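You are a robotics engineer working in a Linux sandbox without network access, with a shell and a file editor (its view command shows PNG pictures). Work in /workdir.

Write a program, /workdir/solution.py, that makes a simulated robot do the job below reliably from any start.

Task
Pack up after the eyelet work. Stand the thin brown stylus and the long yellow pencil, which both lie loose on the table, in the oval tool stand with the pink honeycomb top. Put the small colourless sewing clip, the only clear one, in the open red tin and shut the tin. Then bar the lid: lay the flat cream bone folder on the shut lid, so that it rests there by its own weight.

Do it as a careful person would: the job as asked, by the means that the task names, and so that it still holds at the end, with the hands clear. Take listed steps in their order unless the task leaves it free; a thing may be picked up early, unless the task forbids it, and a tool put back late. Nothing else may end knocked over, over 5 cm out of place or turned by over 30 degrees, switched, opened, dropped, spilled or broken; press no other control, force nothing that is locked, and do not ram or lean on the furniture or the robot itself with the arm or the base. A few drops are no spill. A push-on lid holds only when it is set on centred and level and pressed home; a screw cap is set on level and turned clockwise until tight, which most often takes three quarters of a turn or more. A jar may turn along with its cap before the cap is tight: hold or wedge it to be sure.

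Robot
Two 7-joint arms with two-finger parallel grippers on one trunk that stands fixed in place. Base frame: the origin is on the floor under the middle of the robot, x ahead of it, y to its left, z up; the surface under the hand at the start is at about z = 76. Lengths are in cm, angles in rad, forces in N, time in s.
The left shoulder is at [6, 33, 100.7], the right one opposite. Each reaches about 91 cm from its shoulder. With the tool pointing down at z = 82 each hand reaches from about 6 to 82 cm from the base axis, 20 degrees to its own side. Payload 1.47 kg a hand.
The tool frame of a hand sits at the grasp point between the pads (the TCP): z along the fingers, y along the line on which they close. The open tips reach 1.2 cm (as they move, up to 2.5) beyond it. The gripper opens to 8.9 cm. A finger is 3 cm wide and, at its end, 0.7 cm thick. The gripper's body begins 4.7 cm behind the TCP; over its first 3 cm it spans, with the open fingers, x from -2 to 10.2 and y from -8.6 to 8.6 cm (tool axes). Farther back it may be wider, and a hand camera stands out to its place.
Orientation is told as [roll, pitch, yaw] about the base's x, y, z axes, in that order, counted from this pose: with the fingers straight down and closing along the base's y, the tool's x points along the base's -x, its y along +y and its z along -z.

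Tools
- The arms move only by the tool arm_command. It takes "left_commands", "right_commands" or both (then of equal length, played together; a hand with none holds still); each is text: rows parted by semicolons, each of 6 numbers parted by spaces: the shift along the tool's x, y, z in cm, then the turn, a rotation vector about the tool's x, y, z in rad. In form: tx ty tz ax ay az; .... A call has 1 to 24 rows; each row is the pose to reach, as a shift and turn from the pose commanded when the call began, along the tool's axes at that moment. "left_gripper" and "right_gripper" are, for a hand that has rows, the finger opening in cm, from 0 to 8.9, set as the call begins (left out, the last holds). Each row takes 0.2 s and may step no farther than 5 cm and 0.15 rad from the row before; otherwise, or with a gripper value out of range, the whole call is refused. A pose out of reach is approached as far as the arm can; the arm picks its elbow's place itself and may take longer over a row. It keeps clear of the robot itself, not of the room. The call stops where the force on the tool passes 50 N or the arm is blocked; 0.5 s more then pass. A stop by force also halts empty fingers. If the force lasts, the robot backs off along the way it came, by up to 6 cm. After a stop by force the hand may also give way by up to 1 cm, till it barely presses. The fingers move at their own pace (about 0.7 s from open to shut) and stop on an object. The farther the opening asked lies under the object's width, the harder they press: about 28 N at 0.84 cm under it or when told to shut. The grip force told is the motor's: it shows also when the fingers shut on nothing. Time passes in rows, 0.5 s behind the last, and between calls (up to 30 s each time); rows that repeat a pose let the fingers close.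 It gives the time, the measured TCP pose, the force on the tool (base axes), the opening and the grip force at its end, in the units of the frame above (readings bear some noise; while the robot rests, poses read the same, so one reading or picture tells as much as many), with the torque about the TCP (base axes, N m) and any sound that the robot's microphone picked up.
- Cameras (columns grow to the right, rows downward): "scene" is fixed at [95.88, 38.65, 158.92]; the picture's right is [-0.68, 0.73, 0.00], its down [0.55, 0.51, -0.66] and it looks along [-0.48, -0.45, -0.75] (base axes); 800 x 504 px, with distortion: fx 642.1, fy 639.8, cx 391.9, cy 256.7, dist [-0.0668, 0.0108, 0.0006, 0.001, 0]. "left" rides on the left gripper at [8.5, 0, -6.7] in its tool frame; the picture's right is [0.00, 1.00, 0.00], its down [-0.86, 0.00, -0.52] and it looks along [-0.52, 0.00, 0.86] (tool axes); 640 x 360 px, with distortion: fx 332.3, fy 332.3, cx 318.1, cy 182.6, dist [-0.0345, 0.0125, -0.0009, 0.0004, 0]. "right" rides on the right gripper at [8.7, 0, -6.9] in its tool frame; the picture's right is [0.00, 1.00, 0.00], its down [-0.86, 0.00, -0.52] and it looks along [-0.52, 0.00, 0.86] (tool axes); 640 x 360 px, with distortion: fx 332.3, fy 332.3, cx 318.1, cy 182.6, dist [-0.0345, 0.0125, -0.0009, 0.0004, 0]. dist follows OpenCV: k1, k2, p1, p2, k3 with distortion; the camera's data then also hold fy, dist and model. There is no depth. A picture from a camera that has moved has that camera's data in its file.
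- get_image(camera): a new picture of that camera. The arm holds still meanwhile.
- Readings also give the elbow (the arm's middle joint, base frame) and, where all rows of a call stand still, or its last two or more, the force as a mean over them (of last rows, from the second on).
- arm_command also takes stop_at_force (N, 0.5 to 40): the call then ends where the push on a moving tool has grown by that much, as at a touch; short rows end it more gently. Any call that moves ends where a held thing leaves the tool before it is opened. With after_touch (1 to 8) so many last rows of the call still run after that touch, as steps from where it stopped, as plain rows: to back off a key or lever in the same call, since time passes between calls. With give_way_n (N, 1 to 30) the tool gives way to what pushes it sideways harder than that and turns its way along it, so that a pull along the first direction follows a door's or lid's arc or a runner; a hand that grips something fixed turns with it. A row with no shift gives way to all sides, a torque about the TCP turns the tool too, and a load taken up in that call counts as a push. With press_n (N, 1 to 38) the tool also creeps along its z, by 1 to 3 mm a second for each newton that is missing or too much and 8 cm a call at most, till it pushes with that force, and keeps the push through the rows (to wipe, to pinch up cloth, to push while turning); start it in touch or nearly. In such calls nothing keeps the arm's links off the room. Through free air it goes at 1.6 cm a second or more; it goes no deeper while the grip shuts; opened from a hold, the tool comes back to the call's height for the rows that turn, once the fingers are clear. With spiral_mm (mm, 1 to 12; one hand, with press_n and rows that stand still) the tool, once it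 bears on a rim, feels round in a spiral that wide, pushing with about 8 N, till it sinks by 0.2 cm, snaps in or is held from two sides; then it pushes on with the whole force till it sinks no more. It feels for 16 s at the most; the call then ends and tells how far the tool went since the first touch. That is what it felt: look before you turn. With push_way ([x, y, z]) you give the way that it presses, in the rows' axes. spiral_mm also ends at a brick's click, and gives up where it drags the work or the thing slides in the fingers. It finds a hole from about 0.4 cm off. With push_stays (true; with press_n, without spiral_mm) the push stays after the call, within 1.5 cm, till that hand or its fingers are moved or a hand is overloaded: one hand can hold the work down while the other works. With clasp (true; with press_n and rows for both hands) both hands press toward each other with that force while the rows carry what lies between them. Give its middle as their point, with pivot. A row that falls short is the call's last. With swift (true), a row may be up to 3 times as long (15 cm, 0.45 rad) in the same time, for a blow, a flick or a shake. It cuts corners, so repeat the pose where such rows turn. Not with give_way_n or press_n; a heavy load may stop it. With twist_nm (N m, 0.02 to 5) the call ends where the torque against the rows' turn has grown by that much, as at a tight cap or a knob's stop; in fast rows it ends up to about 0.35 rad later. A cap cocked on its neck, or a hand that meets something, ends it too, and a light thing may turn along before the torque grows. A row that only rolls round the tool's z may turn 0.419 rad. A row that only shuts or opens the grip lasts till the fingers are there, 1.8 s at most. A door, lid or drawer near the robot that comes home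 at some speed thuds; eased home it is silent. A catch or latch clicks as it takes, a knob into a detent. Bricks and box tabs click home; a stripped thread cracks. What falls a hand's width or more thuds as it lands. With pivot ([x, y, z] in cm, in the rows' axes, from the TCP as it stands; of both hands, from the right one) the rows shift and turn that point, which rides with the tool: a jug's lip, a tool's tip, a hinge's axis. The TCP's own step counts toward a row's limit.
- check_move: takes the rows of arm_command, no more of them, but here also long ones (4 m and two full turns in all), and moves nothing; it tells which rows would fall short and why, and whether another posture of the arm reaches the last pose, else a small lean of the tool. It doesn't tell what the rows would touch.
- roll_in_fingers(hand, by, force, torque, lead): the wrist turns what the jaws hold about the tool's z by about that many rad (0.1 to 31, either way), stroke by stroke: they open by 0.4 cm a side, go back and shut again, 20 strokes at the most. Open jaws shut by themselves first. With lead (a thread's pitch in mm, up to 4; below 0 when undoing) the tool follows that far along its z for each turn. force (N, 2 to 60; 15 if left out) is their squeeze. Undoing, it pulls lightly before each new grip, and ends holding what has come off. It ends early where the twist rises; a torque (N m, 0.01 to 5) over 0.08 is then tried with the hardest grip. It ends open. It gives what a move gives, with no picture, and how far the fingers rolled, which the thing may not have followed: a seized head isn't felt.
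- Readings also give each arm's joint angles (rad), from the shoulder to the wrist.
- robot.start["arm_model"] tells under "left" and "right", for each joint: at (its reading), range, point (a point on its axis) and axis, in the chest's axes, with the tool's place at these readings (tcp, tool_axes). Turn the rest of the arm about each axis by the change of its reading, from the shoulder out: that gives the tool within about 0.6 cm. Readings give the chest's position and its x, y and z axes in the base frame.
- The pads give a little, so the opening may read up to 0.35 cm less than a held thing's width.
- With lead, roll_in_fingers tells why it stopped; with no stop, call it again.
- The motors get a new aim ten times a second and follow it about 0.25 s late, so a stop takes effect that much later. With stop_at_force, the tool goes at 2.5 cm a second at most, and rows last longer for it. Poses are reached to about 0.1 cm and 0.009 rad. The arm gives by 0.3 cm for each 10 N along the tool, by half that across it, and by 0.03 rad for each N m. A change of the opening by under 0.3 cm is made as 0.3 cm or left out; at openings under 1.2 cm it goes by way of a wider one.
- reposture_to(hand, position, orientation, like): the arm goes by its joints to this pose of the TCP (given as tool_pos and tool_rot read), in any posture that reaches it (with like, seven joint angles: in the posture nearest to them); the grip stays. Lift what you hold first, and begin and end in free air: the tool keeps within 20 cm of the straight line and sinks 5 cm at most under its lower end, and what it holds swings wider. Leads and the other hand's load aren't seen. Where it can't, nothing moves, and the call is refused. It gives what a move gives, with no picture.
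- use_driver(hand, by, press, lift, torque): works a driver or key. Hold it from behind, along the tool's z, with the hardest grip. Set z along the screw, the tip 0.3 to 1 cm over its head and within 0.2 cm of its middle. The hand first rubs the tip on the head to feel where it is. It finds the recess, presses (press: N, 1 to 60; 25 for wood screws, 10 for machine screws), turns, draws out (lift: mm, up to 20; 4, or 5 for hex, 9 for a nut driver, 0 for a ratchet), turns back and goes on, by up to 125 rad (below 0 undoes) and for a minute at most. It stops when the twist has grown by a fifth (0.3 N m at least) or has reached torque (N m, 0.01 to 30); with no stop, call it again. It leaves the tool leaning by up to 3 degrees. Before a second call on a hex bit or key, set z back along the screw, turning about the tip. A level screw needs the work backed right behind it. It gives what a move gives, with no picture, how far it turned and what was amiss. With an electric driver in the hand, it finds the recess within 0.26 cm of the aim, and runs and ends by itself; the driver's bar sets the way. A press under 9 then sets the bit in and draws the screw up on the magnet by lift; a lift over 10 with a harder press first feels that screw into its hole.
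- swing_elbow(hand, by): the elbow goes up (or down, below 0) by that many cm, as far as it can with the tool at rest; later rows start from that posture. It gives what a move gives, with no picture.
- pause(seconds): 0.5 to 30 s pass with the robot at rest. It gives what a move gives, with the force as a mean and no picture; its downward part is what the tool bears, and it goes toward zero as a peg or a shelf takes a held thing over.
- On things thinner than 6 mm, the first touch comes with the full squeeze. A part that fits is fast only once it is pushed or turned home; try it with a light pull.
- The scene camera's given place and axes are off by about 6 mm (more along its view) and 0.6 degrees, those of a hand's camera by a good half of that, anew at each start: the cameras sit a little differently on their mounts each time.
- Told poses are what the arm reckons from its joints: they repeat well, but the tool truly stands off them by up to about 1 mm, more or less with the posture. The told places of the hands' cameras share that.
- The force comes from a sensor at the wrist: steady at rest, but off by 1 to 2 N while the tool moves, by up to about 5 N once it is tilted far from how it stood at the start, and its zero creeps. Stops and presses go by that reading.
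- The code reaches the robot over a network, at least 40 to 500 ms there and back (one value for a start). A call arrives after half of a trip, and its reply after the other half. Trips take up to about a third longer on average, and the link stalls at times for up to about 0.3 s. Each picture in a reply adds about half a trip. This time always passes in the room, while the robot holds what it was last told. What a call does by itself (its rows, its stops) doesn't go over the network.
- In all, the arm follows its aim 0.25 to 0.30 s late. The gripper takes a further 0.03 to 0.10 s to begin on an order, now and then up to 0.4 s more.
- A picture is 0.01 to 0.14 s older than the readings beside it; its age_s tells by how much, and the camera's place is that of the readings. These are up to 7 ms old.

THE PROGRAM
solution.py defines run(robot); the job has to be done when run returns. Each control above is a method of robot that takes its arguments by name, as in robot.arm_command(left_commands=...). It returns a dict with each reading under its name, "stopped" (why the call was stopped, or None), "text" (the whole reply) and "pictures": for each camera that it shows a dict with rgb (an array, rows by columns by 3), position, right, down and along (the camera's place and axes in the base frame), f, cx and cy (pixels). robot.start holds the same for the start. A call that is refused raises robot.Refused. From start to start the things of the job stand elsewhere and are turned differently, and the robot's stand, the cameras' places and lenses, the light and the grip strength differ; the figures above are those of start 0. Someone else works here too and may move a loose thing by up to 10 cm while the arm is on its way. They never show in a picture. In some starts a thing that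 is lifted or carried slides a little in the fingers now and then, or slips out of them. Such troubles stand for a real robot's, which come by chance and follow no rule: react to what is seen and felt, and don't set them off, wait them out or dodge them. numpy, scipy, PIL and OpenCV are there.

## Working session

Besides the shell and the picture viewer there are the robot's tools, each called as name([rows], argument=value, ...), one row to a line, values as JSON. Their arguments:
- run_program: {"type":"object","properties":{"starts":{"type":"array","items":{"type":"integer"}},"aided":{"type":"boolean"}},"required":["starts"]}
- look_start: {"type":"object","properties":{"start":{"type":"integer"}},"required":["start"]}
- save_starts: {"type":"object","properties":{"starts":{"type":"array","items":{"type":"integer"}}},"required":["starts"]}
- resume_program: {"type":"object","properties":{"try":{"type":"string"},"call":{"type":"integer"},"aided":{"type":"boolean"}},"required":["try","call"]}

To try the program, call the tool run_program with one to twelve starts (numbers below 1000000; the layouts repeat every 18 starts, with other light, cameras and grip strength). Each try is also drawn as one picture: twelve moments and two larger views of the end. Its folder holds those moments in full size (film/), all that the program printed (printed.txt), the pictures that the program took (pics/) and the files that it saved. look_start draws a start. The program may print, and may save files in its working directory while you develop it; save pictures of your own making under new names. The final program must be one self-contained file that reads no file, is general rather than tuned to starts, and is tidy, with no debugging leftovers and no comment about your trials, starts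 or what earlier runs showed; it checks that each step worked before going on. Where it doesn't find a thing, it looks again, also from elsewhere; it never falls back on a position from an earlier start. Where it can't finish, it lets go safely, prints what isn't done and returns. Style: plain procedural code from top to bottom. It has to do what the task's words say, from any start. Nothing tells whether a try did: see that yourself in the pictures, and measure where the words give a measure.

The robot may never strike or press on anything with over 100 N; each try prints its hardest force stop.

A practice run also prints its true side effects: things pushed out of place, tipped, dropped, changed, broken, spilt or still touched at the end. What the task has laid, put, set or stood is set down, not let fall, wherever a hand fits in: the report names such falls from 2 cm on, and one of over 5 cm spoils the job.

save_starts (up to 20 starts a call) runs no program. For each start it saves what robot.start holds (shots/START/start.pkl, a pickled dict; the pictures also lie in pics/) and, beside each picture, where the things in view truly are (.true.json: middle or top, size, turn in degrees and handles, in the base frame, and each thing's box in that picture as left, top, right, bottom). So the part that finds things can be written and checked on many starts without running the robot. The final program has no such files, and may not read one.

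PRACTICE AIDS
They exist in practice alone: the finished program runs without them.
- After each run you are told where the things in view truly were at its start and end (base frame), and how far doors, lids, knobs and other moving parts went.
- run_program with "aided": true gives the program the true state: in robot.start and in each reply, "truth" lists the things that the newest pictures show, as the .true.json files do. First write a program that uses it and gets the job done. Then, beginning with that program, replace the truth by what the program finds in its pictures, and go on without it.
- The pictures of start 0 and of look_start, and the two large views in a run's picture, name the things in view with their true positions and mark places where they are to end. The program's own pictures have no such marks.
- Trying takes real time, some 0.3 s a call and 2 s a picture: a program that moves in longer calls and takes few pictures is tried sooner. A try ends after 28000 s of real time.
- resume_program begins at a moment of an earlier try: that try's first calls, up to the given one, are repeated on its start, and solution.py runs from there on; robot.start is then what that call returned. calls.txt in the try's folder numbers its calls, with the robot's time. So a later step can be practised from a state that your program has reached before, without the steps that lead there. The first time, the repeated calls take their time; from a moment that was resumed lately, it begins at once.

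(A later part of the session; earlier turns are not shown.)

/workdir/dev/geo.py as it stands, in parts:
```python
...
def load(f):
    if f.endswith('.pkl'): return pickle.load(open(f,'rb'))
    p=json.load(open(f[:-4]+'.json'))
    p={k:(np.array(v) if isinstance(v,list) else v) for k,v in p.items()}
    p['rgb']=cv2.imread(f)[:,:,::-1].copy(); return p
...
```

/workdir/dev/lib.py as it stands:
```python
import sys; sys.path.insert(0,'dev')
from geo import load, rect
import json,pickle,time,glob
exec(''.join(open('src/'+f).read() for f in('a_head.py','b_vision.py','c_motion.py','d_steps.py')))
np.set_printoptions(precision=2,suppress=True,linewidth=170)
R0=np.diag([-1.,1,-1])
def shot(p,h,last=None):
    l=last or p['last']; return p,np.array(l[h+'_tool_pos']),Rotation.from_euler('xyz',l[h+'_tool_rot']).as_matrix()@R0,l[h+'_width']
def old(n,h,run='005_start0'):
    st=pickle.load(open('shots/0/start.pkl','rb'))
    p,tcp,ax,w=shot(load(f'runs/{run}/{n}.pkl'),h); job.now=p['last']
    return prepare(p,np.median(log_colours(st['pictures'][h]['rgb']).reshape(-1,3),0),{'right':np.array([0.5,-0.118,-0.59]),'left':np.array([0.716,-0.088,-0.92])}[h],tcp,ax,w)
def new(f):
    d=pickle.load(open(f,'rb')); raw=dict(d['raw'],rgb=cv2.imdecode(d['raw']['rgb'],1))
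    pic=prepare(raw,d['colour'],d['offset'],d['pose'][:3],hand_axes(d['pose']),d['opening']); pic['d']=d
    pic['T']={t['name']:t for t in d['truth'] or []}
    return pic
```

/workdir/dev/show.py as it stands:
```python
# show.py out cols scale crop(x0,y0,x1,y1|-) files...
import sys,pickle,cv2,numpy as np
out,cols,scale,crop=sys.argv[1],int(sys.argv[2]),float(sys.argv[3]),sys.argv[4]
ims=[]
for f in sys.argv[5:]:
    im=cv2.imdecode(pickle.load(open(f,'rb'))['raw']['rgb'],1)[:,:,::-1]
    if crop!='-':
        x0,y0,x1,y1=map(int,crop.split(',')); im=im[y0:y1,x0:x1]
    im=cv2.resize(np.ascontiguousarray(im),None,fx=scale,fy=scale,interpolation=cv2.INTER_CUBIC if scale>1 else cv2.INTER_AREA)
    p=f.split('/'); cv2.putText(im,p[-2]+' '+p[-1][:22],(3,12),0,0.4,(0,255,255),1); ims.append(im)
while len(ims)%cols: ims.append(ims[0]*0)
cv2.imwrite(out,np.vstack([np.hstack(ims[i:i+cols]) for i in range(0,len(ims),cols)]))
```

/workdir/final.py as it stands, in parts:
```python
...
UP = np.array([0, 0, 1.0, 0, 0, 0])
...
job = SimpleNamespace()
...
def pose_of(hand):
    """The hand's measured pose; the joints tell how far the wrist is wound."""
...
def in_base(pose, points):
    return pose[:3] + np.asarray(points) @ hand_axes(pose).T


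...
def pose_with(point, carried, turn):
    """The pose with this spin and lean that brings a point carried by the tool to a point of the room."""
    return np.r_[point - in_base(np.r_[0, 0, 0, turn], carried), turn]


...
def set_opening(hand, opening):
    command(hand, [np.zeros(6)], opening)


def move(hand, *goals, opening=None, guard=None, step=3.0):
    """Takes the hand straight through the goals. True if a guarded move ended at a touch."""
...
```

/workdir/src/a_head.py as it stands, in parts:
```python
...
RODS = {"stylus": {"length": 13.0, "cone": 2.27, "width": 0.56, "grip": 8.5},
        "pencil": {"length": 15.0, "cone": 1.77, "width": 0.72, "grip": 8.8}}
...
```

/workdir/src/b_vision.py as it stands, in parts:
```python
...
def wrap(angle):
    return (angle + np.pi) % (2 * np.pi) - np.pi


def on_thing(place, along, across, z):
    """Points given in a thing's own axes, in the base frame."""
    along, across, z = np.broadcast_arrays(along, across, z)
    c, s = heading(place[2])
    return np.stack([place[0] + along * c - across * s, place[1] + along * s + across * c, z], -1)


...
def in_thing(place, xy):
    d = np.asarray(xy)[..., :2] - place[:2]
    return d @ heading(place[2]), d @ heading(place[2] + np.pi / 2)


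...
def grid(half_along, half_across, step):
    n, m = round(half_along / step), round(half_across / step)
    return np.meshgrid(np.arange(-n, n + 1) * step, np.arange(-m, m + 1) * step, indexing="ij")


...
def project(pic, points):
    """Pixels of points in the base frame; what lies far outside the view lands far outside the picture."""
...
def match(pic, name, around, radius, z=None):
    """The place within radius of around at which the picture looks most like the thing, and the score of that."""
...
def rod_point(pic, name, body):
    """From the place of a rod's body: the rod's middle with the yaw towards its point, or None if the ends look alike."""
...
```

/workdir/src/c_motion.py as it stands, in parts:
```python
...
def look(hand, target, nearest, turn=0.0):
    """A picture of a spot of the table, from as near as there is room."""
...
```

```bash
cd /workdir && cat > dev/t11.py <<'E'
import pickle,glob,sys
for run,ps in (('006_start0',(18,20,21,22,23)),('006_start3',(30,33,34,35,36)),('006_start5',(20,23,24,25))):
  for k in ps:
    f=glob.glob(f'runs/{run}/p{k:02d}*.pkl')[0]
    d=pickle.load(open(f,'rb'))
    T=d['truth'] or []
    print(f)
    for t in T:
        if t['name'] in('eyelet tin','eyelet','sewing clip','clip jaw') and t['centre'][0]<64: print('   ',t['name'],t['centre'],t.get('yaw'),t.get('tilt'),t.get('foot_top_z'),t.get('now',''))
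E
python dev/t11.py; python dev/show.py dev/m0.png 2 3 230,100,430,260 runs/006_start0/p18*.pkl runs/006_start0/p21*.pkl runs/006_start0/p19*.pkl runs/006_start3/p34*.pkl
```

```text
runs/006_start0/p18_put_clip-find-look.pkl
    sewing clip [56.0, 22.0, 76.3] -90.0 0 [76.0, 76.6] 
    eyelet tin [55.0, 10.0, 76.5] -90.0 0 [76.0, 77.0] 
    eyelet [53.8, 10.0, 76.3] -53.0 0 [76.1, 76.6] 
    eyelet [55.0, 12.2, 76.3] -53.0 0 [76.1, 76.6] 
    eyelet [55.9, 11.1, 76.3] -53.0 0 [76.1, 76.6] 
    eyelet [55.7, 8.9, 76.3] -53.0 0 [76.1, 76.6] 
    eyelet [55.3, 7.8, 76.3] -53.0 0 [76.1, 76.6] 
    clip jaw [56.0, 21.8, 76.6] None None None -0.0
runs/006_start0/p20_put_clip-follow.pkl
    sewing clip [57.0, 8.8, 84.4] -91.0 0 [84.1, 84.7] 
    eyelet tin [55.0, 10.0, 76.5] -90.0 0 [76.0, 77.0] 
    clip jaw [57.0, 8.6, 84.7] None None None -0.0
    eyelet [55.7, 8.9, 76.3] -53.0 0 [76.1, 76.6] 
    eyelet [55.3, 7.8, 76.3] -53.0 0 [76.1, 76.6] 
    eyelet [55.9, 11.1, 76.3] -53.0 0 [76.1, 76.6] 
    eyelet [53.8, 10.0, 76.3] -53.0 0 [76.1, 76.6] 
    eyelet [55.0, 12.2, 76.3] -53.0 0 [76.1, 76.6] 
runs/006_start0/p21_clip_in_tin-find-look.pkl
    sewing clip [57.0, 8.7, 76.4] -90.0 0 [76.1, 76.7] 
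    eyelet tin [55.0, 10.0, 76.5] -90.0 0 [76.0, 77.0] 
    eyelet [53.8, 10.0, 76.3] -53.0 0 [76.1, 76.6] 
    eyelet [55.0, 12.2, 76.3] -53.0 0 [76.1, 76.6] 
    eyelet [55.9, 11.1, 76.3] -53.0 0 [76.1, 76.6] 
    eyelet [55.7, 8.9, 76.3] -53.0 0 [76.1, 76.6] 
    clip jaw [57.0, 8.5, 76.7] None None None -0.0
    eyelet [55.3, 7.8, 76.3] -53.0 0 [76.1, 76.6] 
runs/006_start0/p22_shut_tin-find-look.pkl
    sewing clip [57.0, 8.7, 76.4] -90.0 0 [76.1, 76.7] 
    eyelet tin [55.0, 10.0, 76.5] -90.0 0 [76.0, 77.0] 
    eyelet [53.8, 10.0, 76.3] -53.0 0 [76.1, 76.6] 
    eyelet [55.0, 12.2, 76.3] -53.0 0 [76.1, 76.6] 
    eyelet [55.9, 11.1, 76.3] -53.0 0 [76.1, 76.6] 
    eyelet [55.7, 8.9, 76.3] -53.0 0 [76.1, 76.6] 
    clip jaw [57.0, 8.5, 76.7] None None None -0.0
    eyelet [55.3, 7.8, 76.3] -53.0 0 [76.1, 76.6] 
runs/006_start0/p23_tin_is_shut-look.pkl
    sewing clip [57.0, 8.5, 76.7] -91.0 14 [76.1, 77.3] 
    eyelet tin [55.1, 9.9, 76.5] -91.0 0 [76.0, 77.0] 
    eyelet [53.9, 10.0, 76.3] -54.0 0 [76.1, 76.6] 
    clip jaw [57.0, 8.4, 77.0] None None None -0.0
    eyelet [55.1, 12.1, 76.3] -54.0 0 [76.1, 76.6] 
    eyelet [56.0, 11.0, 76.3] -54.0 0 [76.1, 76.6] 
    eyelet [55.7, 8.8, 76.3] -54.0 0 [76.1, 76.6] 
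    eyelet [55.3, 7.7, 76.3] -54.0 0 [76.1, 76.6] 
runs/006_start3/p30_put_clip-find-look.pkl
    sewing clip [46.0, 12.0, 76.3] -90.0 0 [76.0, 76.6] 
    eyelet tin [45.0, 0.0, 76.5] -90.0 0 [76.0, 77.0] 
    clip jaw [46.0, 11.8, 76.6] None None None -0.0
    eyelet [45.0, 2.2, 76.3] -53.0 0 [76.1, 76.6] 
    eyelet [45.9, 1.1, 76.3] -53.0 0 [76.1, 76.6] 
    eyelet [43.8, 0.0, 76.3] -53.0 0 [76.1, 76.6] 
    eyelet [45.7, -1.1, 76.3] -53.0 0 [76.1, 76.6] 
    eyelet [45.3, -2.2, 76.3] -53.0 0 [76.1, 76.6] 
runs/006_start3/p33_put_clip-follow.pkl
    sewing clip [36.4, 5.1, 84.5] -74.0 0 [84.2, 84.8] 
    eyelet tin [45.0, 0.0, 76.5] -90.0 0 [76.0, 77.0] 
    clip jaw [36.4, 4.9, 84.7] None None None -0.0
    eyelet [43.8, 0.0, 76.3] -53.0 0 [76.1, 76.6] 
    eyelet [45.0, 2.2, 76.3] -53.0 0 [76.1, 76.6] 
    eyelet [45.9, 1.1, 76.3] -53.0 0 [76.1, 76.6] 
    eyelet [45.7, -1.1, 76.3] -53.0 0 [76.1, 76.6] 
    eyelet [45.3, -2.2, 76.3] -53.0 0 [76.1, 76.6] 
runs/006_start3/p34_clip_in_tin-find-look.pkl
    sewing clip [46.3, -2.6, 77.0] 79.0 24 [76.1, 77.8] 
    eyelet tin [45.0, 0.0, 76.5] -90.0 0 [76.0, 77.0] 
    clip jaw [46.4, -2.3, 77.1] None None None -0.0
    eyelet [43.8, 0.0, 76.3] -53.0 0 [76.1, 76.6] 
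    eyelet [45.3, -2.2, 76.3] -53.0 0 [76.1, 76.6] 
    eyelet [45.7, -1.1, 76.3] -53.0 0 [76.1, 76.6] 
    eyelet [45.9, 1.1, 76.3] -53.0 0 [76.1, 76.6] 
    eyelet [45.0, 2.2, 76.3] -53.0 0 [76.1, 76.6] 
runs/006_start3/p35_shut_tin-find-look.pkl
    sewing clip [46.3, -2.6, 77.0] 79.0 24 [76.1, 77.8] 
    eyelet tin [45.0, 0.0, 76.5] -90.0 0 [76.0, 77.0] 
    clip jaw [46.4, -2.3, 77.1] None None None -0.0
    eyelet [43.8, 0.0, 76.3] -53.0 0 [76.1, 76.6] 
    eyelet [45.3, -2.2, 76.3] -53.0 0 [76.1, 76.6] 
    eyelet [45.7, -1.1, 76.3] -53.0 0 [76.1, 76.6] 
    eyelet [45.9, 1.1, 76.3] -53.0 0 [76.1, 76.6] 
    eyelet [45.0, 2.2, 76.3] -53.0 0 [76.1, 76.6] 
runs/006_start3/p36_tin_is_shut-look.pkl
    sewing clip [46.6, -1.6, 76.7] 87.0 12 [76.1, 77.2] 
    eyelet tin [45.1, 0.0, 76.5] -90.0 0 [76.0, 77.0] 
    clip jaw [46.6, -1.4, 76.9] None None None -0.0
    eyelet [43.9, -0.1, 76.3] -53.0 0 [76.1, 76.6] 
    eyelet [45.7, -1.1, 76.3] -51.0 0 [76.1, 76.6] 
    eyelet [45.4, -2.3, 76.3] -53.0 0 [76.1, 76.6] 
    eyelet [46.0, 1.1, 76.3] -53.0 0 [76.1, 76.6] 
    eyelet [45.1, 2.2, 76.3] -53.0 0 [76.1, 76.6] 
runs/006_start5/p20_clip_in_tin-find-look.pkl
    sewing clip [60.5, 15.2, 76.5] 149.0 167 [75.9, 77.1] 
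    eyelet tin [55.0, 20.0, 76.5] -90.0 0 [76.0, 77.0] 
    eyelet [53.8, 20.0, 76.3] -53.0 0 [76.1, 76.6] 
    eyelet [55.0, 22.2, 76.3] -53.0 0 [76.1, 76.6] 
    eyelet [55.9, 21.1, 76.3] -53.0 0 [76.1, 76.6] 
    eyelet [55.7, 18.9, 76.3] -53.0 0 [76.1, 76.6] 
    eyelet [55.3, 17.8, 76.3] -53.0 0 [76.1, 76.6] 
    clip jaw [60.4, 15.2, 76.2] None None None -0.0
runs/006_start5/p23_put_clip-find-look.pkl
    sewing clip [60.5, 15.2, 76.5] 149.0 167 [75.9, 77.1] 
    eyelet tin [55.0, 20.0, 76.5] -90.0 0 [76.0, 77.0] 
    eyelet [55.3, 17.8, 76.3] -53.0 0 [76.1, 76.6] 
    eyelet [55.7, 18.9, 76.3] -53.0 0 [76.1, 76.6] 
    clip jaw [60.4, 15.2, 76.2] None None None -0.0
    eyelet [55.9, 21.1, 76.3] -53.0 0 [76.1, 76.6] 
    eyelet [53.8, 20.0, 76.3] -53.0 0 [76.1, 76.6] 
    eyelet [55.0, 22.2, 76.3] -53.0 0 [76.1, 76.6] 
runs/006_start5/p24_clip_in_tin-find-look.pkl
    sewing clip [53.7, 18.1, 76.6] -16.0 167 [76.0, 77.2] 
    eyelet tin [55.0, 20.0, 76.5] -90.0 0 [76.0, 77.0] 
    eyelet [53.8, 20.0, 76.3] -53.0 0 [76.1, 76.6] 
    eyelet [52.5, 20.6, 76.3] 31.0 0 [76.1, 76.6] 
    clip jaw [53.9, 18.0, 76.3] None None None -0.0
    eyelet [55.0, 22.2, 76.3] -53.0 0 [76.1, 76.6] 
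    eyelet [55.9, 21.1, 76.3] -53.0 0 [76.1, 76.6] 
    eyelet [55.7, 18.9, 76.3] -53.0 0 [76.1, 76.6] 
runs/006_start5/p25_put_clip-find-look.pkl
    sewing clip [53.7, 18.1, 76.6] -16.0 167 [76.0, 77.2] 
    eyelet tin [55.0, 20.0, 76.5] -90.0 0 [76.0, 77.0] 
    eyelet [53.8, 20.0, 76.3] -53.0 0 [76.1, 76.6] 
    eyelet [52.5, 20.6, 76.3] 31.0 0 [76.1, 76.6] 
    clip jaw [53.9, 18.0, 76.3] None None None -0.0
    eyelet [55.0, 22.2, 76.3] -53.0 0 [76.1, 76.6] 
    eyelet [55.9, 21.1, 76.3] -53.0 0 [76.1, 76.6] 
    eyelet [55.7, 18.9, 76.3] -53.0 0 [76.1, 76.6] 
```

View /workdir/dev/m0.png

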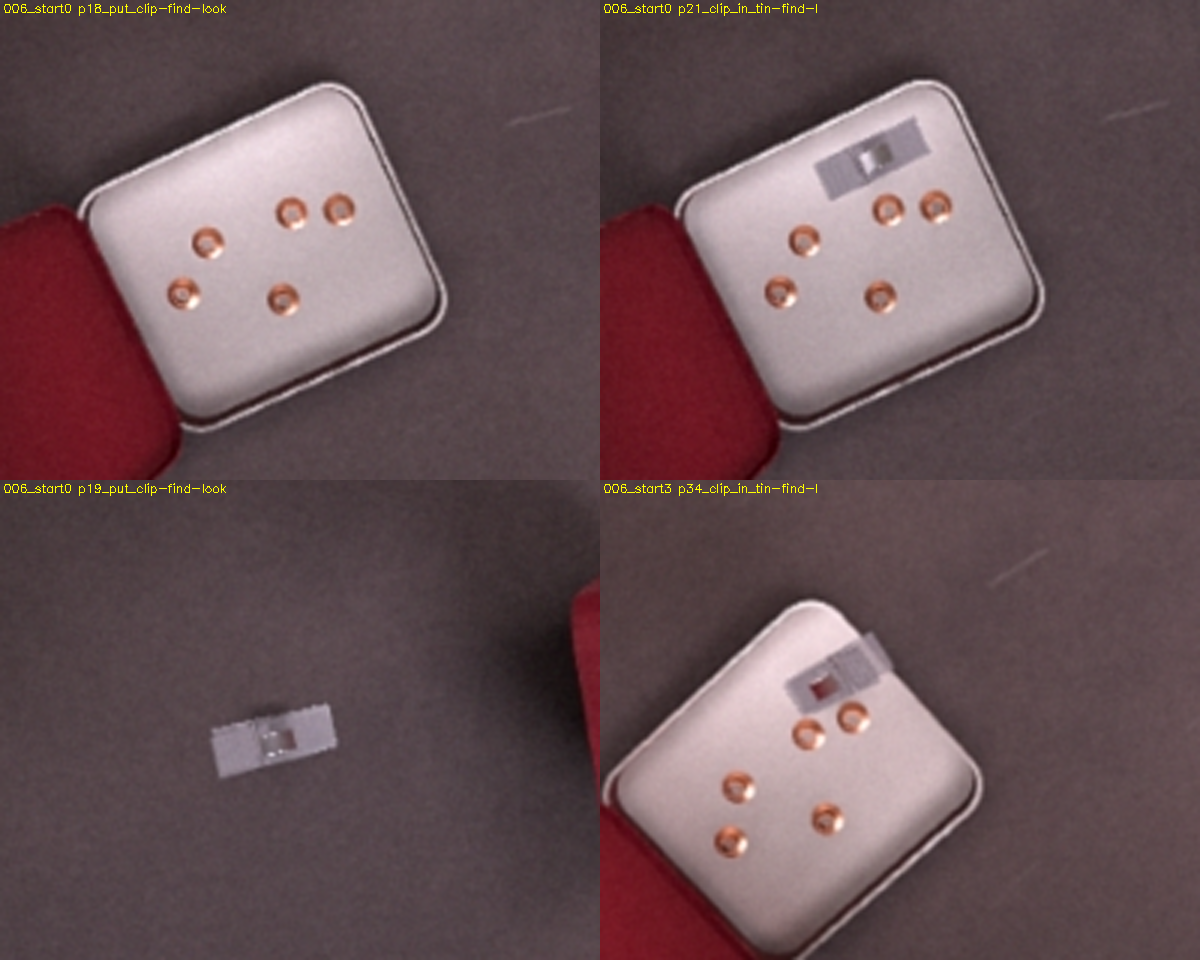

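```bash
cd /workdir && grep -B9 -A1 "slipped" runs/006_start0/printed.txt | sed 's/J \[[^]]*\]//' | cut -c1-220; echo; grep -B7 -A1 "slipped" runs/006_start5/printed.txt | sed 's/J \[[^]]*\]//'| cut -c1-220; grep -n "Trouble\|Done" runs/006_start*/printed.txt; ls runs/006_start0/pics | head; cat runs/006_start0/calls.txt | head -3
```

```text
   301.9 lay_folder/pinch/travel/move r 6 [ 75.68 -16.4   95.72   0.11   0.3    0.03] w 3.2 F [0.0, -0.3, -0.8]    
   307.7 lay_folder/pinch/travel/move r 5 [ 75.77 -16.47  83.03   0.11   0.3    0.03] w 3.2 F [-0.2, -0.6, -0.3]    
   309.7 lay_folder/pinch/lower/move r 1 [ 75.71 -16.41  80.06   0.11   0.29   0.04] w 3.2 F [-0.2, -0.6, -0.5]    
   311.7 lay_folder/pinch/lower/move r 7 [ 75.8  -16.48  79.01   0.11   0.3    0.03] w 3.2 F [-0.6, -0.6, -0.1]  stopped in row  
     lower -0.04
   312.9 lay_folder/pinch/set_opening r 1 [ 75.8  -16.46  79.05   0.11   0.3    0.03] w 1.85 F [-0.2, 0.0, 0.3]    
   314.5 lay_folder/pinch/move r 4 [ 75.76 -16.49  80.51   0.11   0.3    0.03] w 1.85 F [-0.1, -0.6, -0.7]    ([78.6, -16.3, 78.0], -174.0, 1)
   316.7 lay_folder/travel/move r 7 [ 75.74 -16.44  89.89   0.11   0.3    0.03] w 1.85 F [-0.2, -0.4, -1.0]    ([78.6, -16.2, 87.4], -174.0, 1)
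   320.0 lay_folder/travel/move r 16 [61.37  5.08 92.05  0.61  0.24  0.16] w 0.0 F [-0.2, -0.3, -0.9]  stopped in row  
Trouble: the folder slipped out of the fingers
   321.1 folder_on_lid/look/travel/move r 2 [61.33  5.06 96.31  0.61  0.24  0.17] w 0.0 F [-0.1, -0.4, -1.1]    

   243.2 put_clip/pinch/lower/move l 7 [55.99 32.07 78.56  1.61 -0.01  0.  ] w 2.36 F [0.0, 0.1, 0.7]  stopped in row  
     lower 0.04
   244.3 put_clip/pinch/set_opening l 1 [55.99 32.08 78.56  1.61 -0.01  0.  ] w 1.0 F [0.3, 0.1, 0.1]    
   245.8 put_clip/pinch/move l 4 [55.95 32.16 80.06  1.61 -0.01  0.  ] w 1.0 F [0.4, 0.0, 0.1]    ([76.7, 15.2, 76.5], 4.0, 2)
   247.5 put_clip/travel/move l 4 [55.96 32.2  85.02  1.61 -0.01  0.  ] w 1.0 F [0.3, 0.1, 0.0]    ([76.7, 15.2, 76.5], 4.0, 2)
   252.8 put_clip/travel/move l 22 [60.56 21.96 85.96 -0.89  0.    0.  ] w 1.0 F [0.5, 0.0, 0.1]    ([76.7, 15.2, 76.5], 4.0, 2)
   254.4 put_clip/travel/move l 6 [57.61 19.55 86.57 -1.46  0.    0.  ] w 0.0 F [0.3, 0.0, 0.2]  stopped in row  
Trouble: the clip slipped out of the fingers
   255.5 clip_in_tin/find/look/travel/move l 2 [57.63 19.56 89.62 -1.46  0.    0.  ] w 0.0 F [0.2, 0.0, -0.1]    
--
   284.5 put_clip/pinch/lower/move l 1 [61.46 14.83 79.73 -0.54  0.13 -0.07] w 2.36 F [0.5, 0.0, 0.2]    
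   286.4 put_clip/pinch/lower/move l 7 [61.47 14.71 78.69 -0.54  0.13 -0.08] w 2.36 F [0.2, -0.2, 0.5]  stopped in row  
     lower -0.03
   287.8 put_clip/pinch/set_opening l 1 [61.47 14.71 78.69 -0.54  0.13 -0.08] w 1.0 F [0.4, 0.0, 0.0]    
   289.3 put_clip/pinch/move l 4 [61.43 14.71 80.16 -0.54  0.13 -0.08] w 1.0 F [0.4, 0.1, 0.0]    ([76.7, 15.2, 76.5], 4.0, 2)
   290.4 put_clip/travel/move l 1 [61.42 14.72 81.21 -0.54  0.13 -0.08] w 1.0 F [0.5, -0.1, 0.0]    ([76.7, 15.2, 76.5], 4.0, 2)
   292.1 put_clip/travel/move l 10 [62.09 19.8  83.27 -1.    0.07 -0.11] w 0.0 F [0.2, 0.1, 0.1]  stopped in row  
Trouble: the clip slipped out of the fingers
   293.5 clip_in_tin/find/look/travel/move l 3 [62.01 19.83 89.4  -1.    0.07 -0.11] w 0.0 F [0.2, 0.1, -0.1]    
runs/006_start0/printed.txt:98:Done: stand the stylus in the stand
runs/006_start0/printed.txt:172:Done: stand the pencil in the stand
runs/006_start0/printed.txt:212:Done: put the clip in the tin
runs/006_start0/printed.txt:231:Done: shut the tin
runs/006_start0/printed.txt:249:Trouble: the folder slipped out of the fingers
runs/006_start0/printed.txt:296:Done: lay the folder on the lid
runs/006_start3/printed.txt:110:Done: stand the stylus in the stand
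runs/006_start3/printed.txt:216:Done: stand the pencil in the stand
runs/006_start3/printed.txt:267:Done: put the clip in the tin
runs/006_start3/printed.txt:289:Done: shut the tin
runs/006_start3/printed.txt:353:Done: lay the folder on the lid
runs/006_start5/printed.txt:100:Done: stand the stylus in the stand
runs/006_start5/printed.txt:175:Done: stand the pencil in the stand
runs/006_start5/printed.txt:200:Trouble: the clip slipped out of the fingers
runs/006_start5/printed.txt:235:Trouble: the clip slipped out of the fingers
runs/006_start5/printed.txt:277:Trouble: the fingers didn't get the clip
runs/006_start5/printed.txt:306:Trouble: the fingers didn't get the clip
runs/006_start5/printed.txt:335:Trouble: the fingers didn't get the clip
runs/006_start5/printed.txt:364:Trouble: the fingers didn't get the clip
000_left.json
000_left.png
000_right.json
000_right.png
000_scene.json
000_scene.png
007_left.json
007_left.png
011_right.json
011_right.png
1 5.5 s arm_command
2 7.4 s arm_command
3 12.6 s arm_command
```

```bash
cd /workdir && python dev/show.py dev/m0.png 2 1 - runs/006_start0/p20*.pkl runs/006_start3/p31*.pkl runs/006_start0/p28*.pkl runs/006_start3/p46*.pkl; grep -A4 "PIC.*follow" runs/006_start*/printed.txt | grep -v "move" | cut -c1-220
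```

```text
runs/006_start0/printed.txt:  PIC p20_put_clip-follow offset [ 0.65 -0.17 -0.94] real 462
runs/006_start0/printed.txt-     match ('open tin', array([54.94,  9.89,  1.57]), 1.08)
runs/006_start0/printed.txt-     fit_rim (array([54.88,  9.75,  1.57]), 0.47)
runs/006_start0/printed.txt-     recognise ('open tin', array([54.88,  9.75,  1.57]), ([55.0, 10.0, 76.5], -90.0, 0))
--
runs/006_start0/printed.txt:  PIC p28_lay_folder-follow offset [ 0.62 -0.17 -0.96] real 693
runs/006_start0/printed.txt-     match ('shut tin', array([54.85, 10.14,  1.55]), 0.48)
runs/006_start0/printed.txt-     recognise ('shut tin', array([54.85, 10.14,  1.55]), ([54.9, 10.1, 76.5], -91.0, 0))
--
runs/006_start3/printed.txt:  PIC p31_put_clip-follow offset [ 0.33  0.05 -0.62] real 565
runs/006_start3/printed.txt-     match ('open tin', array([51.44, 14.51,  3.11]), 0.6)
runs/006_start3/printed.txt-     fit_rim (array([50.76, 14.94,  3.08]), 0.0)
runs/006_start3/printed.txt-     recognise ('open tin', array([51.44, 14.51,  3.11]), ([45.0, 0.0, 76.5], -90.0, 0))
runs/006_start3/printed.txt:  PIC p32_put_clip-follow offset [ 0.33  0.05 -0.62] real 577
runs/006_start3/printed.txt-     match ('open tin', array([38.62,  4.69,  4.99]), 0.61)
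runs/006_start3/printed.txt-     fit_rim (array([39.82,  3.23,  5.24]), 0.04)
runs/006_start3/printed.txt-     recognise ('open tin', array([38.62,  4.69,  4.99]), ([45.0, 0.0, 76.5], -90.0, 0))
runs/006_start3/printed.txt:  PIC p33_put_clip-follow offset [ 0.33  0.05 -0.62] real 592
runs/006_start3/printed.txt-     match ('open tin', array([44.73, -2.02,  1.29]), 0.71)
runs/006_start3/printed.txt-     fit_rim (array([45.34, -0.33,  1.56]), 0.2)
runs/006_start3/printed.txt-     recognise ('open tin', array([44.73, -2.02,  1.29]), ([45.0, 0.0, 76.5], -90.0, 0))
--
runs/006_start3/printed.txt:  PIC p46_lay_folder-follow offset [-0.15 -0.22  0.23] real 847
runs/006_start3/printed.txt-     match ('shut tin', array([45.04,  0.07,  1.59]), 0.62)
runs/006_start3/printed.txt-     recognise ('shut tin', array([45.04,  0.07,  1.59]), ([45.1, 0.0, 76.5], -90.0, 0))
```

View /workdir/dev/m0.png

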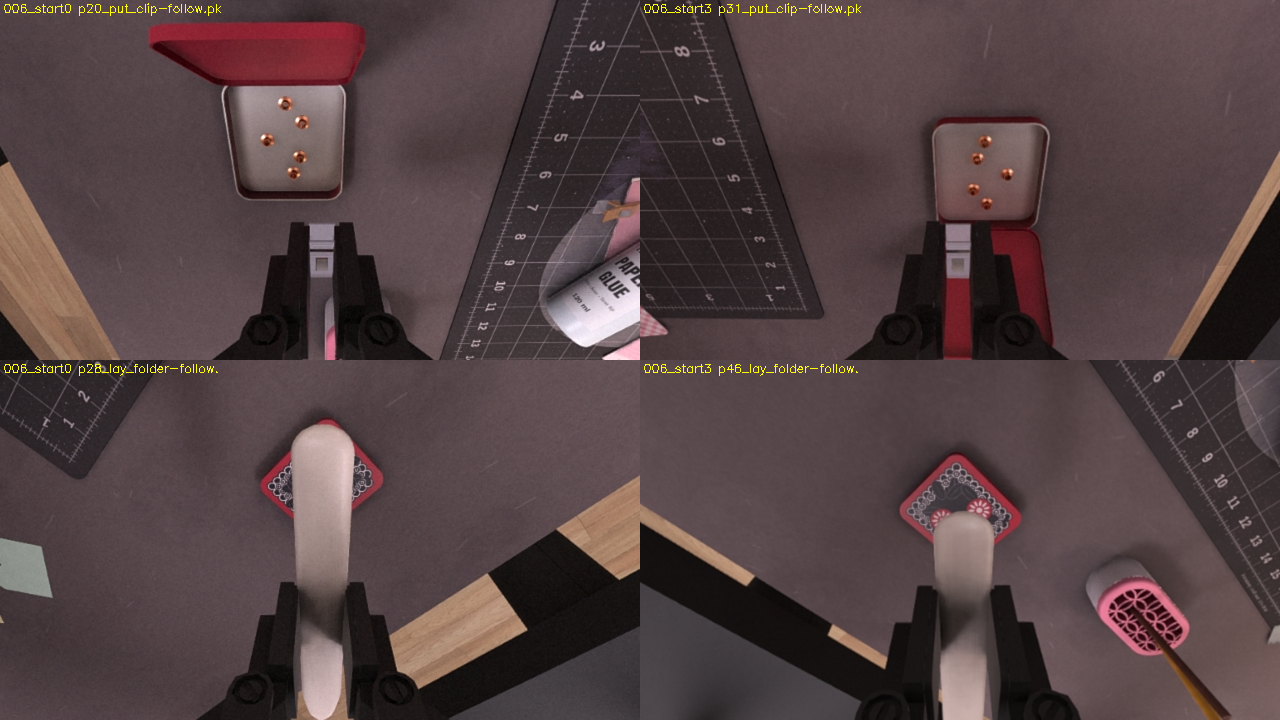

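```bash
cd /workdir && cat > dev/x1.py <<'E'

def tr(tag, name='embossing stylus'):
    r = job.robot.get_image(camera='scene')
    T = {t['name']: t for t in r.get('truth') or []}
    r = job.robot.get_image(camera='right')
    T.update({t['name']: t for t in r.get('truth') or []})
    print(tag, r.get('t'), [(n, T[n]['centre'], T[n]['yaw'], T[n]['tilt']) for n in (name, 'tool stand') if n in T])
def run(robot):
    job.robot, job.now, job.load = robot, dict(robot.start), None
    hand = 'right'
    tr('start')
    set_opening(hand, 1.95)
    tr('opened')
    robot.pause(seconds=3)
    tr('paused')
    turn = pose_of(hand)[3:]
    move(hand, pose_of(hand) + np.r_[-6 * turn[1:] / np.linalg.norm(turn[1:]), 2, 0, 0, 0], step=1.5)
    tr('away')
    robot.pause(seconds=3)
    tr('paused')
E
cat final.py dev/x1.py > solution.py
```

```text
(no output)
```

resume_program(try="006_start0", call=45, aided=true)

```text
start 0: the program ran to its end; ended at 118 s after 14 calls; force stops 0; side effects: none; picture: runs/007_start0/film.png
truly, at the start (base frame, cm): pencil middle [42.5, -21.8, 76.4], turned -90.0 degrees; tool stand middle [60.0, -8.0, 77.7], turned -90.0 degrees; embossing stylus middle [41.0, -0.9, 76.3], turned -90.0 degrees; sewing clip middle [56.0, 22.0, 76.3], turned -90.0 degrees; eyelet tin middle [55.0, 10.0, 76.5], turned -90.0 degrees; tin lid middle [55.0, 15.4, 80.4], turned to 115.0 degrees (shut 0.0, open 115.0); bone folder middle [78.6, -16.1, 76.5], turned -174.0 degrees; clip jaw middle [56.0, 21.8, 76.6], turned to -0.0 degrees (shut 0.0, open 32.0); eyelet middle [55.0, 12.2, 76.3], turned -53.0 degrees; eyelet middle [53.8, 10.0, 76.3], turned -53.0 degrees; eyelet middle [55.9, 11.1, 76.3], turned -53.0 degrees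; eyelet middle [55.7, 8.9, 76.3], turned -53.0 degrees; eyelet middle [55.3, 7.8, 76.3], turned -53.0 degrees; plain gift tag middle [68.3, 36.5, 76.0], turned 121.0 degrees; tag end middle [70.6, 37.9, 76.0], turned to 0.0 degrees (shut 0.0, open 80.0)
truly, at the end (base frame, cm): pencil middle [42.5, -21.8, 76.4], turned -90.0 degrees; tool stand middle [60.0, -8.0, 77.7], turned -90.0 degrees; embossing stylus middle [61.0, -4.5, 82.0], turned 171.0 degrees; sewing clip middle [56.0, 22.0, 76.3], turned -90.0 degrees; eyelet tin middle [55.0, 10.0, 76.5], turned -90.0 degrees; tin lid middle [55.0, 15.4, 80.4], turned to 115.0 degrees (shut 0.0, open 115.0); bone folder middle [78.6, -16.1, 76.5], turned -174.0 degrees; pear card middle [77.5, -21.8, 77.6], turned 23.0 degrees; offcut card middle [77.9, -27.1, 76.0], turned 19.0 degrees; eyelet middle [55.3, 7.8, 76.3], turned -53.0 degrees; glue bottle middle [80.1, 1.4, 78.2], turned 146.0 degrees; eyelet middle [55.7, 8.9, 76.3], turned -53.0 degrees; eyelet middle [53.8, 10.0, 76.3], turned -53.0 degrees; clip jaw middle [76.9, 5.2, 76.8], turned to 2.0 degrees (shut 0.0, open 32.0); sewing clip middle [76.7, 5.2, 76.5], turned 4.0 degrees; eyelet middle [55.9, 11.1, 76.3], turned -53.0 degrees
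truly, parts that move: tin lid turns from 0 (shut) to 115 (open) degrees: 115 at the start, 115 to 115 on the way, 115 at the end; clip jaw turns from 0 (shut) to 32 (open) degrees: -0 at the start, -0 to 2 on the way, 2 at the end; tag end turns from 0 (shut) to 80 (open) degrees: 0 at the start, 0 to 0 on the way, 0 at the end; clip jaw turns from 0 (shut) to 32 (open) degrees: -0 at the start, -0 to -0 on the way, -0 at the end; clip jaw turns from 0 (shut) to 32 (open) degrees: 2 at the start, 2 to 2 on the way, 2 at the end; booklet cover turns from 0 (shut) to 178 (open) degrees: -0 at the start, -0 to -0 on the way, -0 at the end
start None [('embossing stylus', [59.7, -6.0, 82.9], 175.0, 0), ('tool stand', [60.0, -8.0, 77.7], -90.0, 0)]
opened None [('embossing stylus', [61.0, -4.5, 82.0], 172.0, 32), ('tool stand', [60.0, -8.0, 77.7], -90.0, 0)]
paused None [('embossing stylus', [61.0, -4.5, 82.0], 171.0, 32), ('tool stand', [60.0, -8.0, 77.7], -90.0, 0)]
away None [('embossing stylus', [61.0, -4.5, 82.0], 171.0, 32), ('tool stand', [60.0, -8.0, 77.7], -90.0, 0)]
paused None [('embossing stylus', [61.0, -4.5, 82.0], 171.0, 32), ('tool stand', [60.0, -8.0, 77.7], -90.0, 0)]
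```

```bash
cd /workdir && cat > dev/x1.py <<'E'

def tr(tag, name='embossing stylus'):
    r = job.robot.get_image(camera='right')
    T = {t['name']: t for t in r.get('truth') or []}
    print(tag, job.now['right_wrist_force'], [(n, T[n]['centre'], T[n]['yaw'], T[n]['tilt']) for n in (name, 'tool stand') if n in T])
def run(robot):
    job.robot, job.now, job.load = robot, dict(robot.start), None
    hand = 'right'
    tr('start')
    pose = pose_of(hand); turn = pose[3:]
    tip = np.array([4.56, 0, 8.38])
    ahead = np.append(turn[1:], 0) / np.linalg.norm(turn[1:])
    foot = in_base(pose, tip)
    t2 = turn - np.r_[0, 0.05 * ahead[:2]]
    seat = pose_with(foot + 0.3 * ahead, tip, t2)
    move(hand, pose + UP * 0.3, seat + UP * 0.3, step=0.2)
    tr('shifted')
    move(hand, seat - UP * 0.5, guard=1.5, step=0.2)
    tr('down')
    set_opening(hand, 1.95)
    tr('opened')
    robot.pause(seconds=3)
    tr('paused')
    turn = pose_of(hand)[3:]
    move(hand, pose_of(hand) + np.r_[-6 * turn[1:] / np.linalg.norm(turn[1:]), 2, 0, 0, 0], step=1.5)
    tr('away')
    robot.pause(seconds=20)
    tr('paused')
E
cat final.py dev/x1.py > solution.py
```

```text
(no output)
```

resume_program(try="006_start0", call=45, aided=true)

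```text
start 0: the program ran to its end; ended at 137 s after 13 calls; force stops 0; side effects: none; picture: runs/008_start0/film.png
truly, at the start (base frame, cm): pencil middle [42.5, -21.8, 76.4], turned -90.0 degrees; tool stand middle [60.0, -8.0, 77.7], turned -90.0 degrees; embossing stylus middle [41.0, -0.9, 76.3], turned -90.0 degrees; sewing clip middle [56.0, 22.0, 76.3], turned -90.0 degrees; eyelet tin middle [55.0, 10.0, 76.5], turned -90.0 degrees; tin lid middle [55.0, 15.4, 80.4], turned to 115.0 degrees (shut 0.0, open 115.0); bone folder middle [78.6, -16.1, 76.5], turned -174.0 degrees; clip jaw middle [56.0, 21.8, 76.6], turned to -0.0 degrees (shut 0.0, open 32.0); eyelet middle [55.0, 12.2, 76.3], turned -53.0 degrees; eyelet middle [53.8, 10.0, 76.3], turned -53.0 degrees; eyelet middle [55.9, 11.1, 76.3], turned -53.0 degrees; eyelet middle [55.7, 8.9, 76.3], turned -53.0 degrees; eyelet middle [55.3, 7.8, 76.3], turned -53.0 degrees; plain gift tag middle [68.3, 36.5, 76.0], turned 121.0 degrees; tag end middle [70.6, 37.9, 76.0], turned to 0.0 degrees (shut 0.0, open 80.0)
truly, at the end (base frame, cm): pencil middle [42.5, -21.8, 76.4], turned -90.0 degrees; tool stand middle [60.0, -8.0, 77.7], turned -90.0 degrees; embossing stylus middle [59.7, -5.4, 82.9], turned 175.0 degrees; sewing clip middle [56.0, 22.0, 76.3], turned -90.0 degrees; eyelet tin middle [55.0, 10.0, 76.5], turned -90.0 degrees; tin lid middle [55.0, 15.4, 80.4], turned to 115.0 degrees (shut 0.0, open 115.0); bone folder middle [78.6, -16.1, 76.5], turned -174.0 degrees; pear card middle [77.5, -21.8, 77.6], turned 23.0 degrees; offcut card middle [77.9, -27.1, 76.0], turned 19.0 degrees; glue bottle middle [80.1, 1.4, 78.2], turned 146.0 degrees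; eyelet middle [55.7, 8.9, 76.3], turned -53.0 degrees; eyelet middle [53.8, 10.0, 76.3], turned -53.0 degrees; clip jaw middle [76.9, 5.2, 76.8], turned to 2.0 degrees (shut 0.0, open 32.0); eyelet middle [55.9, 11.1, 76.3], turned -53.0 degrees; sewing clip middle [76.7, 5.2, 76.5], turned 4.0 degrees; eyelet middle [55.0, 12.2, 76.3], turned -53.0 degrees
truly, parts that move: tin lid turns from 0 (shut) to 115 (open) degrees: 115 at the start, 115 to 115 on the way, 115 at the end; clip jaw turns from 0 (shut) to 32 (open) degrees: -0 at the start, -0 to 2 on the way, 2 at the end; tag end turns from 0 (shut) to 80 (open) degrees: 0 at the start, 0 to 0 on the way, 0 at the end; booklet cover turns from 0 (shut) to 178 (open) degrees: -0 at the start, -0 to -0 on the way, -0 at the end
start [-1.0, 0.0, 0.1] [('embossing stylus', [59.7, -6.0, 82.9], 175.0, 0), ('tool stand', [60.0, -8.0, 77.7], -90.0, 0)]
shifted [-0.9, -0.2, -0.6] [('embossing stylus', [59.7, -5.4, 83.2], 175.0, 3), ('tool stand', [60.0, -8.0, 77.7], -90.0, 0)]
down [-1.1, -0.2, 0.0] [('embossing stylus', [59.7, -5.4, 82.9], 175.0, 4), ('tool stand', [60.0, -8.0, 77.7], -90.0, 0)]
opened [-0.9, -0.4, -0.5] [('embossing stylus', [59.7, -5.4, 82.9], 175.0, 4), ('tool stand', [60.0, -8.0, 77.7], -90.0, 0)]
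paused [-0.9, -0.4, -0.5] [('embossing stylus', [59.7, -5.4, 82.9], 175.0, 4), ('tool stand', [60.0, -8.0, 77.7], -90.0, 0)]
away [-1.2, 0.2, -0.4] [('embossing stylus', [59.7, -5.4, 82.9], 175.0, 4), ('tool stand', [60.0, -8.0, 77.7], -90.0, 0)]
paused [-1.2, 0.2, -0.4] [('embossing stylus', [59.7, -5.4, 82.9], 175.0, 4), ('tool stand', [60.0, -8.0, 77.7], -90.0, 0)]
```

```bash
cd /workdir && cat > dev/x1.py <<'E'

def tr(tag, name='embossing stylus'):
    r = job.robot.get_image(camera='right')
    T = {t['name']: t for t in r.get('truth') or []}
    print(tag, job.now['right_wrist_force'], [(n, T[n]['centre'], T[n]['yaw'], T[n]['tilt']) for n in (name, 'tool stand') if n in T])
def run(robot):
    job.robot, job.now, job.load = robot, dict(robot.start), None
    hand = 'right'
    tr('start')
    pose = pose_of(hand) + UP * 0.3
    move(hand, pose, step=0.2)
    for d in ([0,-0.3],[0,-0.6],[0,0],[0,0.4],[0,0.8],[0,1.2],[0,0.8],[0.4,0.8],[0.8,0.8],[0,0.8],[-0.4,0.8],[-0.8,0.8]):
        move(hand, pose + np.r_[d,0,0,0,0], step=0.15)
        tr(str(d))
E
cat final.py dev/x1.py > solution.py
```

```text
(no output)
```

resume_program(try="006_start0", call=45, aided=true)

```text
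start 0: the program ran to its end; ended at 127 s after 26 calls; force stops 0; side effects: stylus is still touched; picture: runs/009_start0/film.png
truly, at the start (base frame, cm): pencil middle [42.5, -21.8, 76.4], turned -90.0 degrees; tool stand middle [60.0, -8.0, 77.7], turned -90.0 degrees; embossing stylus middle [41.0, -0.9, 76.3], turned -90.0 degrees; sewing clip middle [56.0, 22.0, 76.3], turned -90.0 degrees; eyelet tin middle [55.0, 10.0, 76.5], turned -90.0 degrees; tin lid middle [55.0, 15.4, 80.4], turned to 115.0 degrees (shut 0.0, open 115.0); bone folder middle [78.6, -16.1, 76.5], turned -174.0 degrees; clip jaw middle [56.0, 21.8, 76.6], turned to -0.0 degrees (shut 0.0, open 32.0); eyelet middle [55.0, 12.2, 76.3], turned -53.0 degrees; eyelet middle [53.8, 10.0, 76.3], turned -53.0 degrees; eyelet middle [55.9, 11.1, 76.3], turned -53.0 degrees; eyelet middle [55.7, 8.9, 76.3], turned -53.0 degrees; eyelet middle [55.3, 7.8, 76.3], turned -53.0 degrees; plain gift tag middle [68.3, 36.5, 76.0], turned 121.0 degrees; tag end middle [70.6, 37.9, 76.0], turned to 0.0 degrees (shut 0.0, open 80.0)
truly, at the end (base frame, cm): pencil middle [42.5, -21.8, 76.4], turned -90.0 degrees; tool stand middle [59.8, -7.8, 77.7], turned -87.0 degrees; embossing stylus middle [59.0, -5.4, 83.2], turned 174.0 degrees; sewing clip middle [56.0, 22.0, 76.3], turned -90.0 degrees; eyelet tin middle [55.0, 10.0, 76.5], turned -90.0 degrees; tin lid middle [55.0, 15.4, 80.4], turned to 115.0 degrees (shut 0.0, open 115.0); bone folder middle [78.6, -16.1, 76.5], turned -174.0 degrees; eyelet middle [55.7, 8.9, 76.3], turned -53.0 degrees; eyelet middle [53.8, 10.0, 76.3], turned -53.0 degrees; eyelet middle [55.9, 11.1, 76.3], turned -53.0 degrees; eyelet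 middle [55.0, 12.2, 76.3], turned -53.0 degrees; glue bottle middle [80.1, 1.4, 78.2], turned 146.0 degrees; sewing clip middle [76.7, 5.2, 76.5], turned 4.0 degrees; clip jaw middle [76.9, 5.2, 76.8], turned to 2.0 degrees (shut 0.0, open 32.0); pear card middle [77.5, -21.8, 77.6], turned 23.0 degrees; booklet cover middle [81.4, 4.2, 76.4], turned to -0.0 degrees (shut 0.0, open 178.0)
truly, parts that move: tin lid turns from 0 (shut) to 115 (open) degrees: 115 at the start, 115 to 115 on the way, 115 at the end; clip jaw turns from 0 (shut) to 32 (open) degrees: -0 at the start, -0 to 2 on the way, 2 at the end; tag end turns from 0 (shut) to 80 (open) degrees: 0 at the start, 0 to 0 on the way, 0 at the end; booklet cover turns from 0 (shut) to 178 (open) degrees: -0 at the start, -0 to -0 on the way, -0 at the end
start [-1.0, 0.0, 0.1] [('embossing stylus', [59.7, -6.0, 82.9], 175.0, 0), ('tool stand', [60.0, -8.0, 77.7], -90.0, 0)]
[0, -0.3] [-1.1, 0.5, -0.3] [('embossing stylus', [59.7, -6.2, 83.2], 175.0, 2), ('tool stand', [60.0, -8.0, 77.7], -90.0, 0)]
[0, -0.6] [-1.1, 0.2, -0.4] [('embossing stylus', [59.7, -6.4, 83.2], 175.0, 6), ('tool stand', [60.0, -8.0, 77.7], -90.0, 0)]
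[0, 0] [-1.0, -0.4, -0.5] [('embossing stylus', [59.7, -5.9, 83.3], 175.0, 4), ('tool stand', [60.0, -8.0, 77.7], -90.0, 0)]
[0, 0.4] [-0.7, -0.7, -0.3] [('embossing stylus', [59.6, -5.6, 83.2], 174.0, 1), ('tool stand', [60.0, -8.0, 77.7], -90.0, 0)]
[0, 0.8] [-0.8, -0.1, -0.7] [('embossing stylus', [59.8, -5.3, 83.2], 173.0, 4), ('tool stand', [60.0, -8.0, 77.7], -90.0, 0)]
[0, 1.2] [-1.2, -0.5, -0.4] [('embossing stylus', [59.7, -5.1, 83.2], 174.0, 7), ('tool stand', [60.0, -7.9, 77.7], -91.0, 0)]
[0, 0.8] [-1.0, 0.1, -0.5] [('embossing stylus', [59.7, -5.4, 83.2], 174.0, 7), ('tool stand', [60.0, -7.9, 77.7], -91.0, 0)]
[0.4, 0.8] [-1.8, -0.2, -0.2] [('embossing stylus', [60.1, -5.4, 83.3], 174.0, 6), ('tool stand', [60.1, -7.9, 77.7], -91.0, 0)]
[0.8, 0.8] [-1.9, 0.0, 0.5] [('embossing stylus', [60.5, -5.4, 83.3], 174.0, 7), ('tool stand', [60.2, -7.9, 77.7], -93.0, 0)]
[0, 0.8] [-0.5, 0.0, -0.5] [('embossing stylus', [59.7, -5.5, 83.2], 174.0, 6), ('tool stand', [60.2, -7.9, 77.7], -93.0, 0)]
[-0.4, 0.8] [-0.4, -0.1, -0.1] [('embossing stylus', [59.4, -5.4, 83.2], 174.0, 6), ('tool stand', [60.1, -7.8, 77.7], -91.0, 0)]
[-0.8, 0.8] [-0.4, 0.0, -0.6] [('embossing stylus', [58.9, -5.4, 83.2], 174.0, 7), ('tool stand', [59.8, -7.8, 77.7], -87.0, 0)]
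```

```bash
cd /workdir && cat > dev/t12.py <<'E'
from lib import *
rows=[]
TN={'stylus':'embossing stylus','pencil':'pencil'}
for f in sorted(glob.glob('runs/006*/p*stand_rod-find-look.pkl')):
    pic=new(f)
    for name in TN:
        t=pic['T'].get(TN[name])
        if not t or t['tilt']<80: continue
        c=np.array(t['centre']); px=project(pic,c)
        if np.abs(px-[320,180]).max()>60: continue
        body,sc=match(pic,name,c,3)
        r=rod_point(pic,name,body)
        yaw=np.radians(t['yaw']+90)
        print(f[5:20],name,round(sc,2),'true',c[:2],round(yaw,2),'body',np.array(in_thing(np.r_[c[:2],yaw],body))+[RODS[name]['cone']/2,0],'pt',None if r is None else (np.array(in_thing(np.r_[c[:2],yaw],r)),round(wrap(r[2]-yaw),2)))
        a,b=grid(9,1.0,0.03)
        P=project(pic,on_thing(np.r_[c[:2],yaw],a.T,b.T,76.3)).astype(np.float32)
        im=cv2.remap(pic['rgb'],P[...,0],P[...,1],cv2.INTER_CUBIC)[:,:,::-1].copy()
        im=np.clip(im*1.5,0,255).astype(np.uint8)
        cv2.putText(im,f[9:19],(3,12),0,0.4,(0,255,255),1)
        rows.append(im)
if len(rows)%2: rows.append(rows[0]*0)
cv2.imwrite('dev/m0.png',np.vstack([np.hstack(rows[i:i+2]) for i in range(0,len(rows),2)]))
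E
python dev/t12.py
```

```text
006_start0/p05_ stylus 0.97 true [41.  -0.9] 0.0 body [-0.06  0.04] pt (array([0.09, 0.04]), np.float64(-0.0))
006_start0/p06_ stylus 0.96 true [44.1 -2.1] 1.62 body [0.03 0.04] pt (array([0.13, 0.03]), np.float64(-0.01))
006_start0/p12_ pencil 0.95 true [ 42.5 -21.8] 0.0 body [0.14 0.01] pt (array([0.14, 0.01]), np.float64(0.0))
006_start0/p13_ pencil 0.98 true [ 48.  -18.2] 1.27 body [0.1  0.01] pt (array([0.15, 0.01]), np.float64(0.0))
006_start3/p05_ stylus 0.8 true [ 31.  -10.9] 0.0 body [0.03 0.1 ] pt (array([0.03, 0.1 ]), np.float64(0.0))
006_start3/p06_ stylus 0.97 true [ 34. -10.] 1.62 body [0.03 0.03] pt None
006_start3/p08_ stylus 0.95 true [ 34. -10.] 1.62 body [ 0.2  -0.03] pt (array([ 1.6 , -0.01]), np.float64(0.01))
006_start3/p09_ stylus 0.94 true [ 34. -10.] 1.62 body [ 0.16 -0.03] pt (array([ 1.41, -0.02]), np.float64(0.01))
006_start3/p15_ pencil 0.91 true [ 32.5 -31.8] 0.0 body [-0.09  0.1 ] pt (array([0.06, 0.11]), np.float64(0.01))
006_start3/p16_ pencil 0.97 true [ 43.9 -36. ] 0.86 body [0.08 0.04] pt None
006_start3/p18_ pencil 0.98 true [ 43.9 -36. ] 0.86 body [0.34 0.05] pt None
006_start3/p24_ pencil 0.97 true [ 43.9 -36. ] 0.86 body [-0.07  0.04] pt (array([-0.07,  0.05]), np.float64(0.0))
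006_start5/p05_ stylus 0.96 true [41.   9.1] 0.0 body [-0.09  0.01] pt (array([0.11, 0.01]), np.float64(0.0))
006_start5/p06_ stylus 0.96 true [46.   7.9] 1.73 body [-0.07 -0.01] pt (array([ 0.08, -0.01]), np.float64(-0.0))
006_start5/p12_ pencil 0.96 true [ 42.5 -11.8] 0.0 body [0.12 0.04] pt (array([0.07, 0.04]), np.float64(-0.0))
006_start5/p13_ pencil 0.98 true [50. -6.] 1.48 body [0.08 0.  ] pt (array([ 0.13, -0.  ]), np.float64(-0.0))
```

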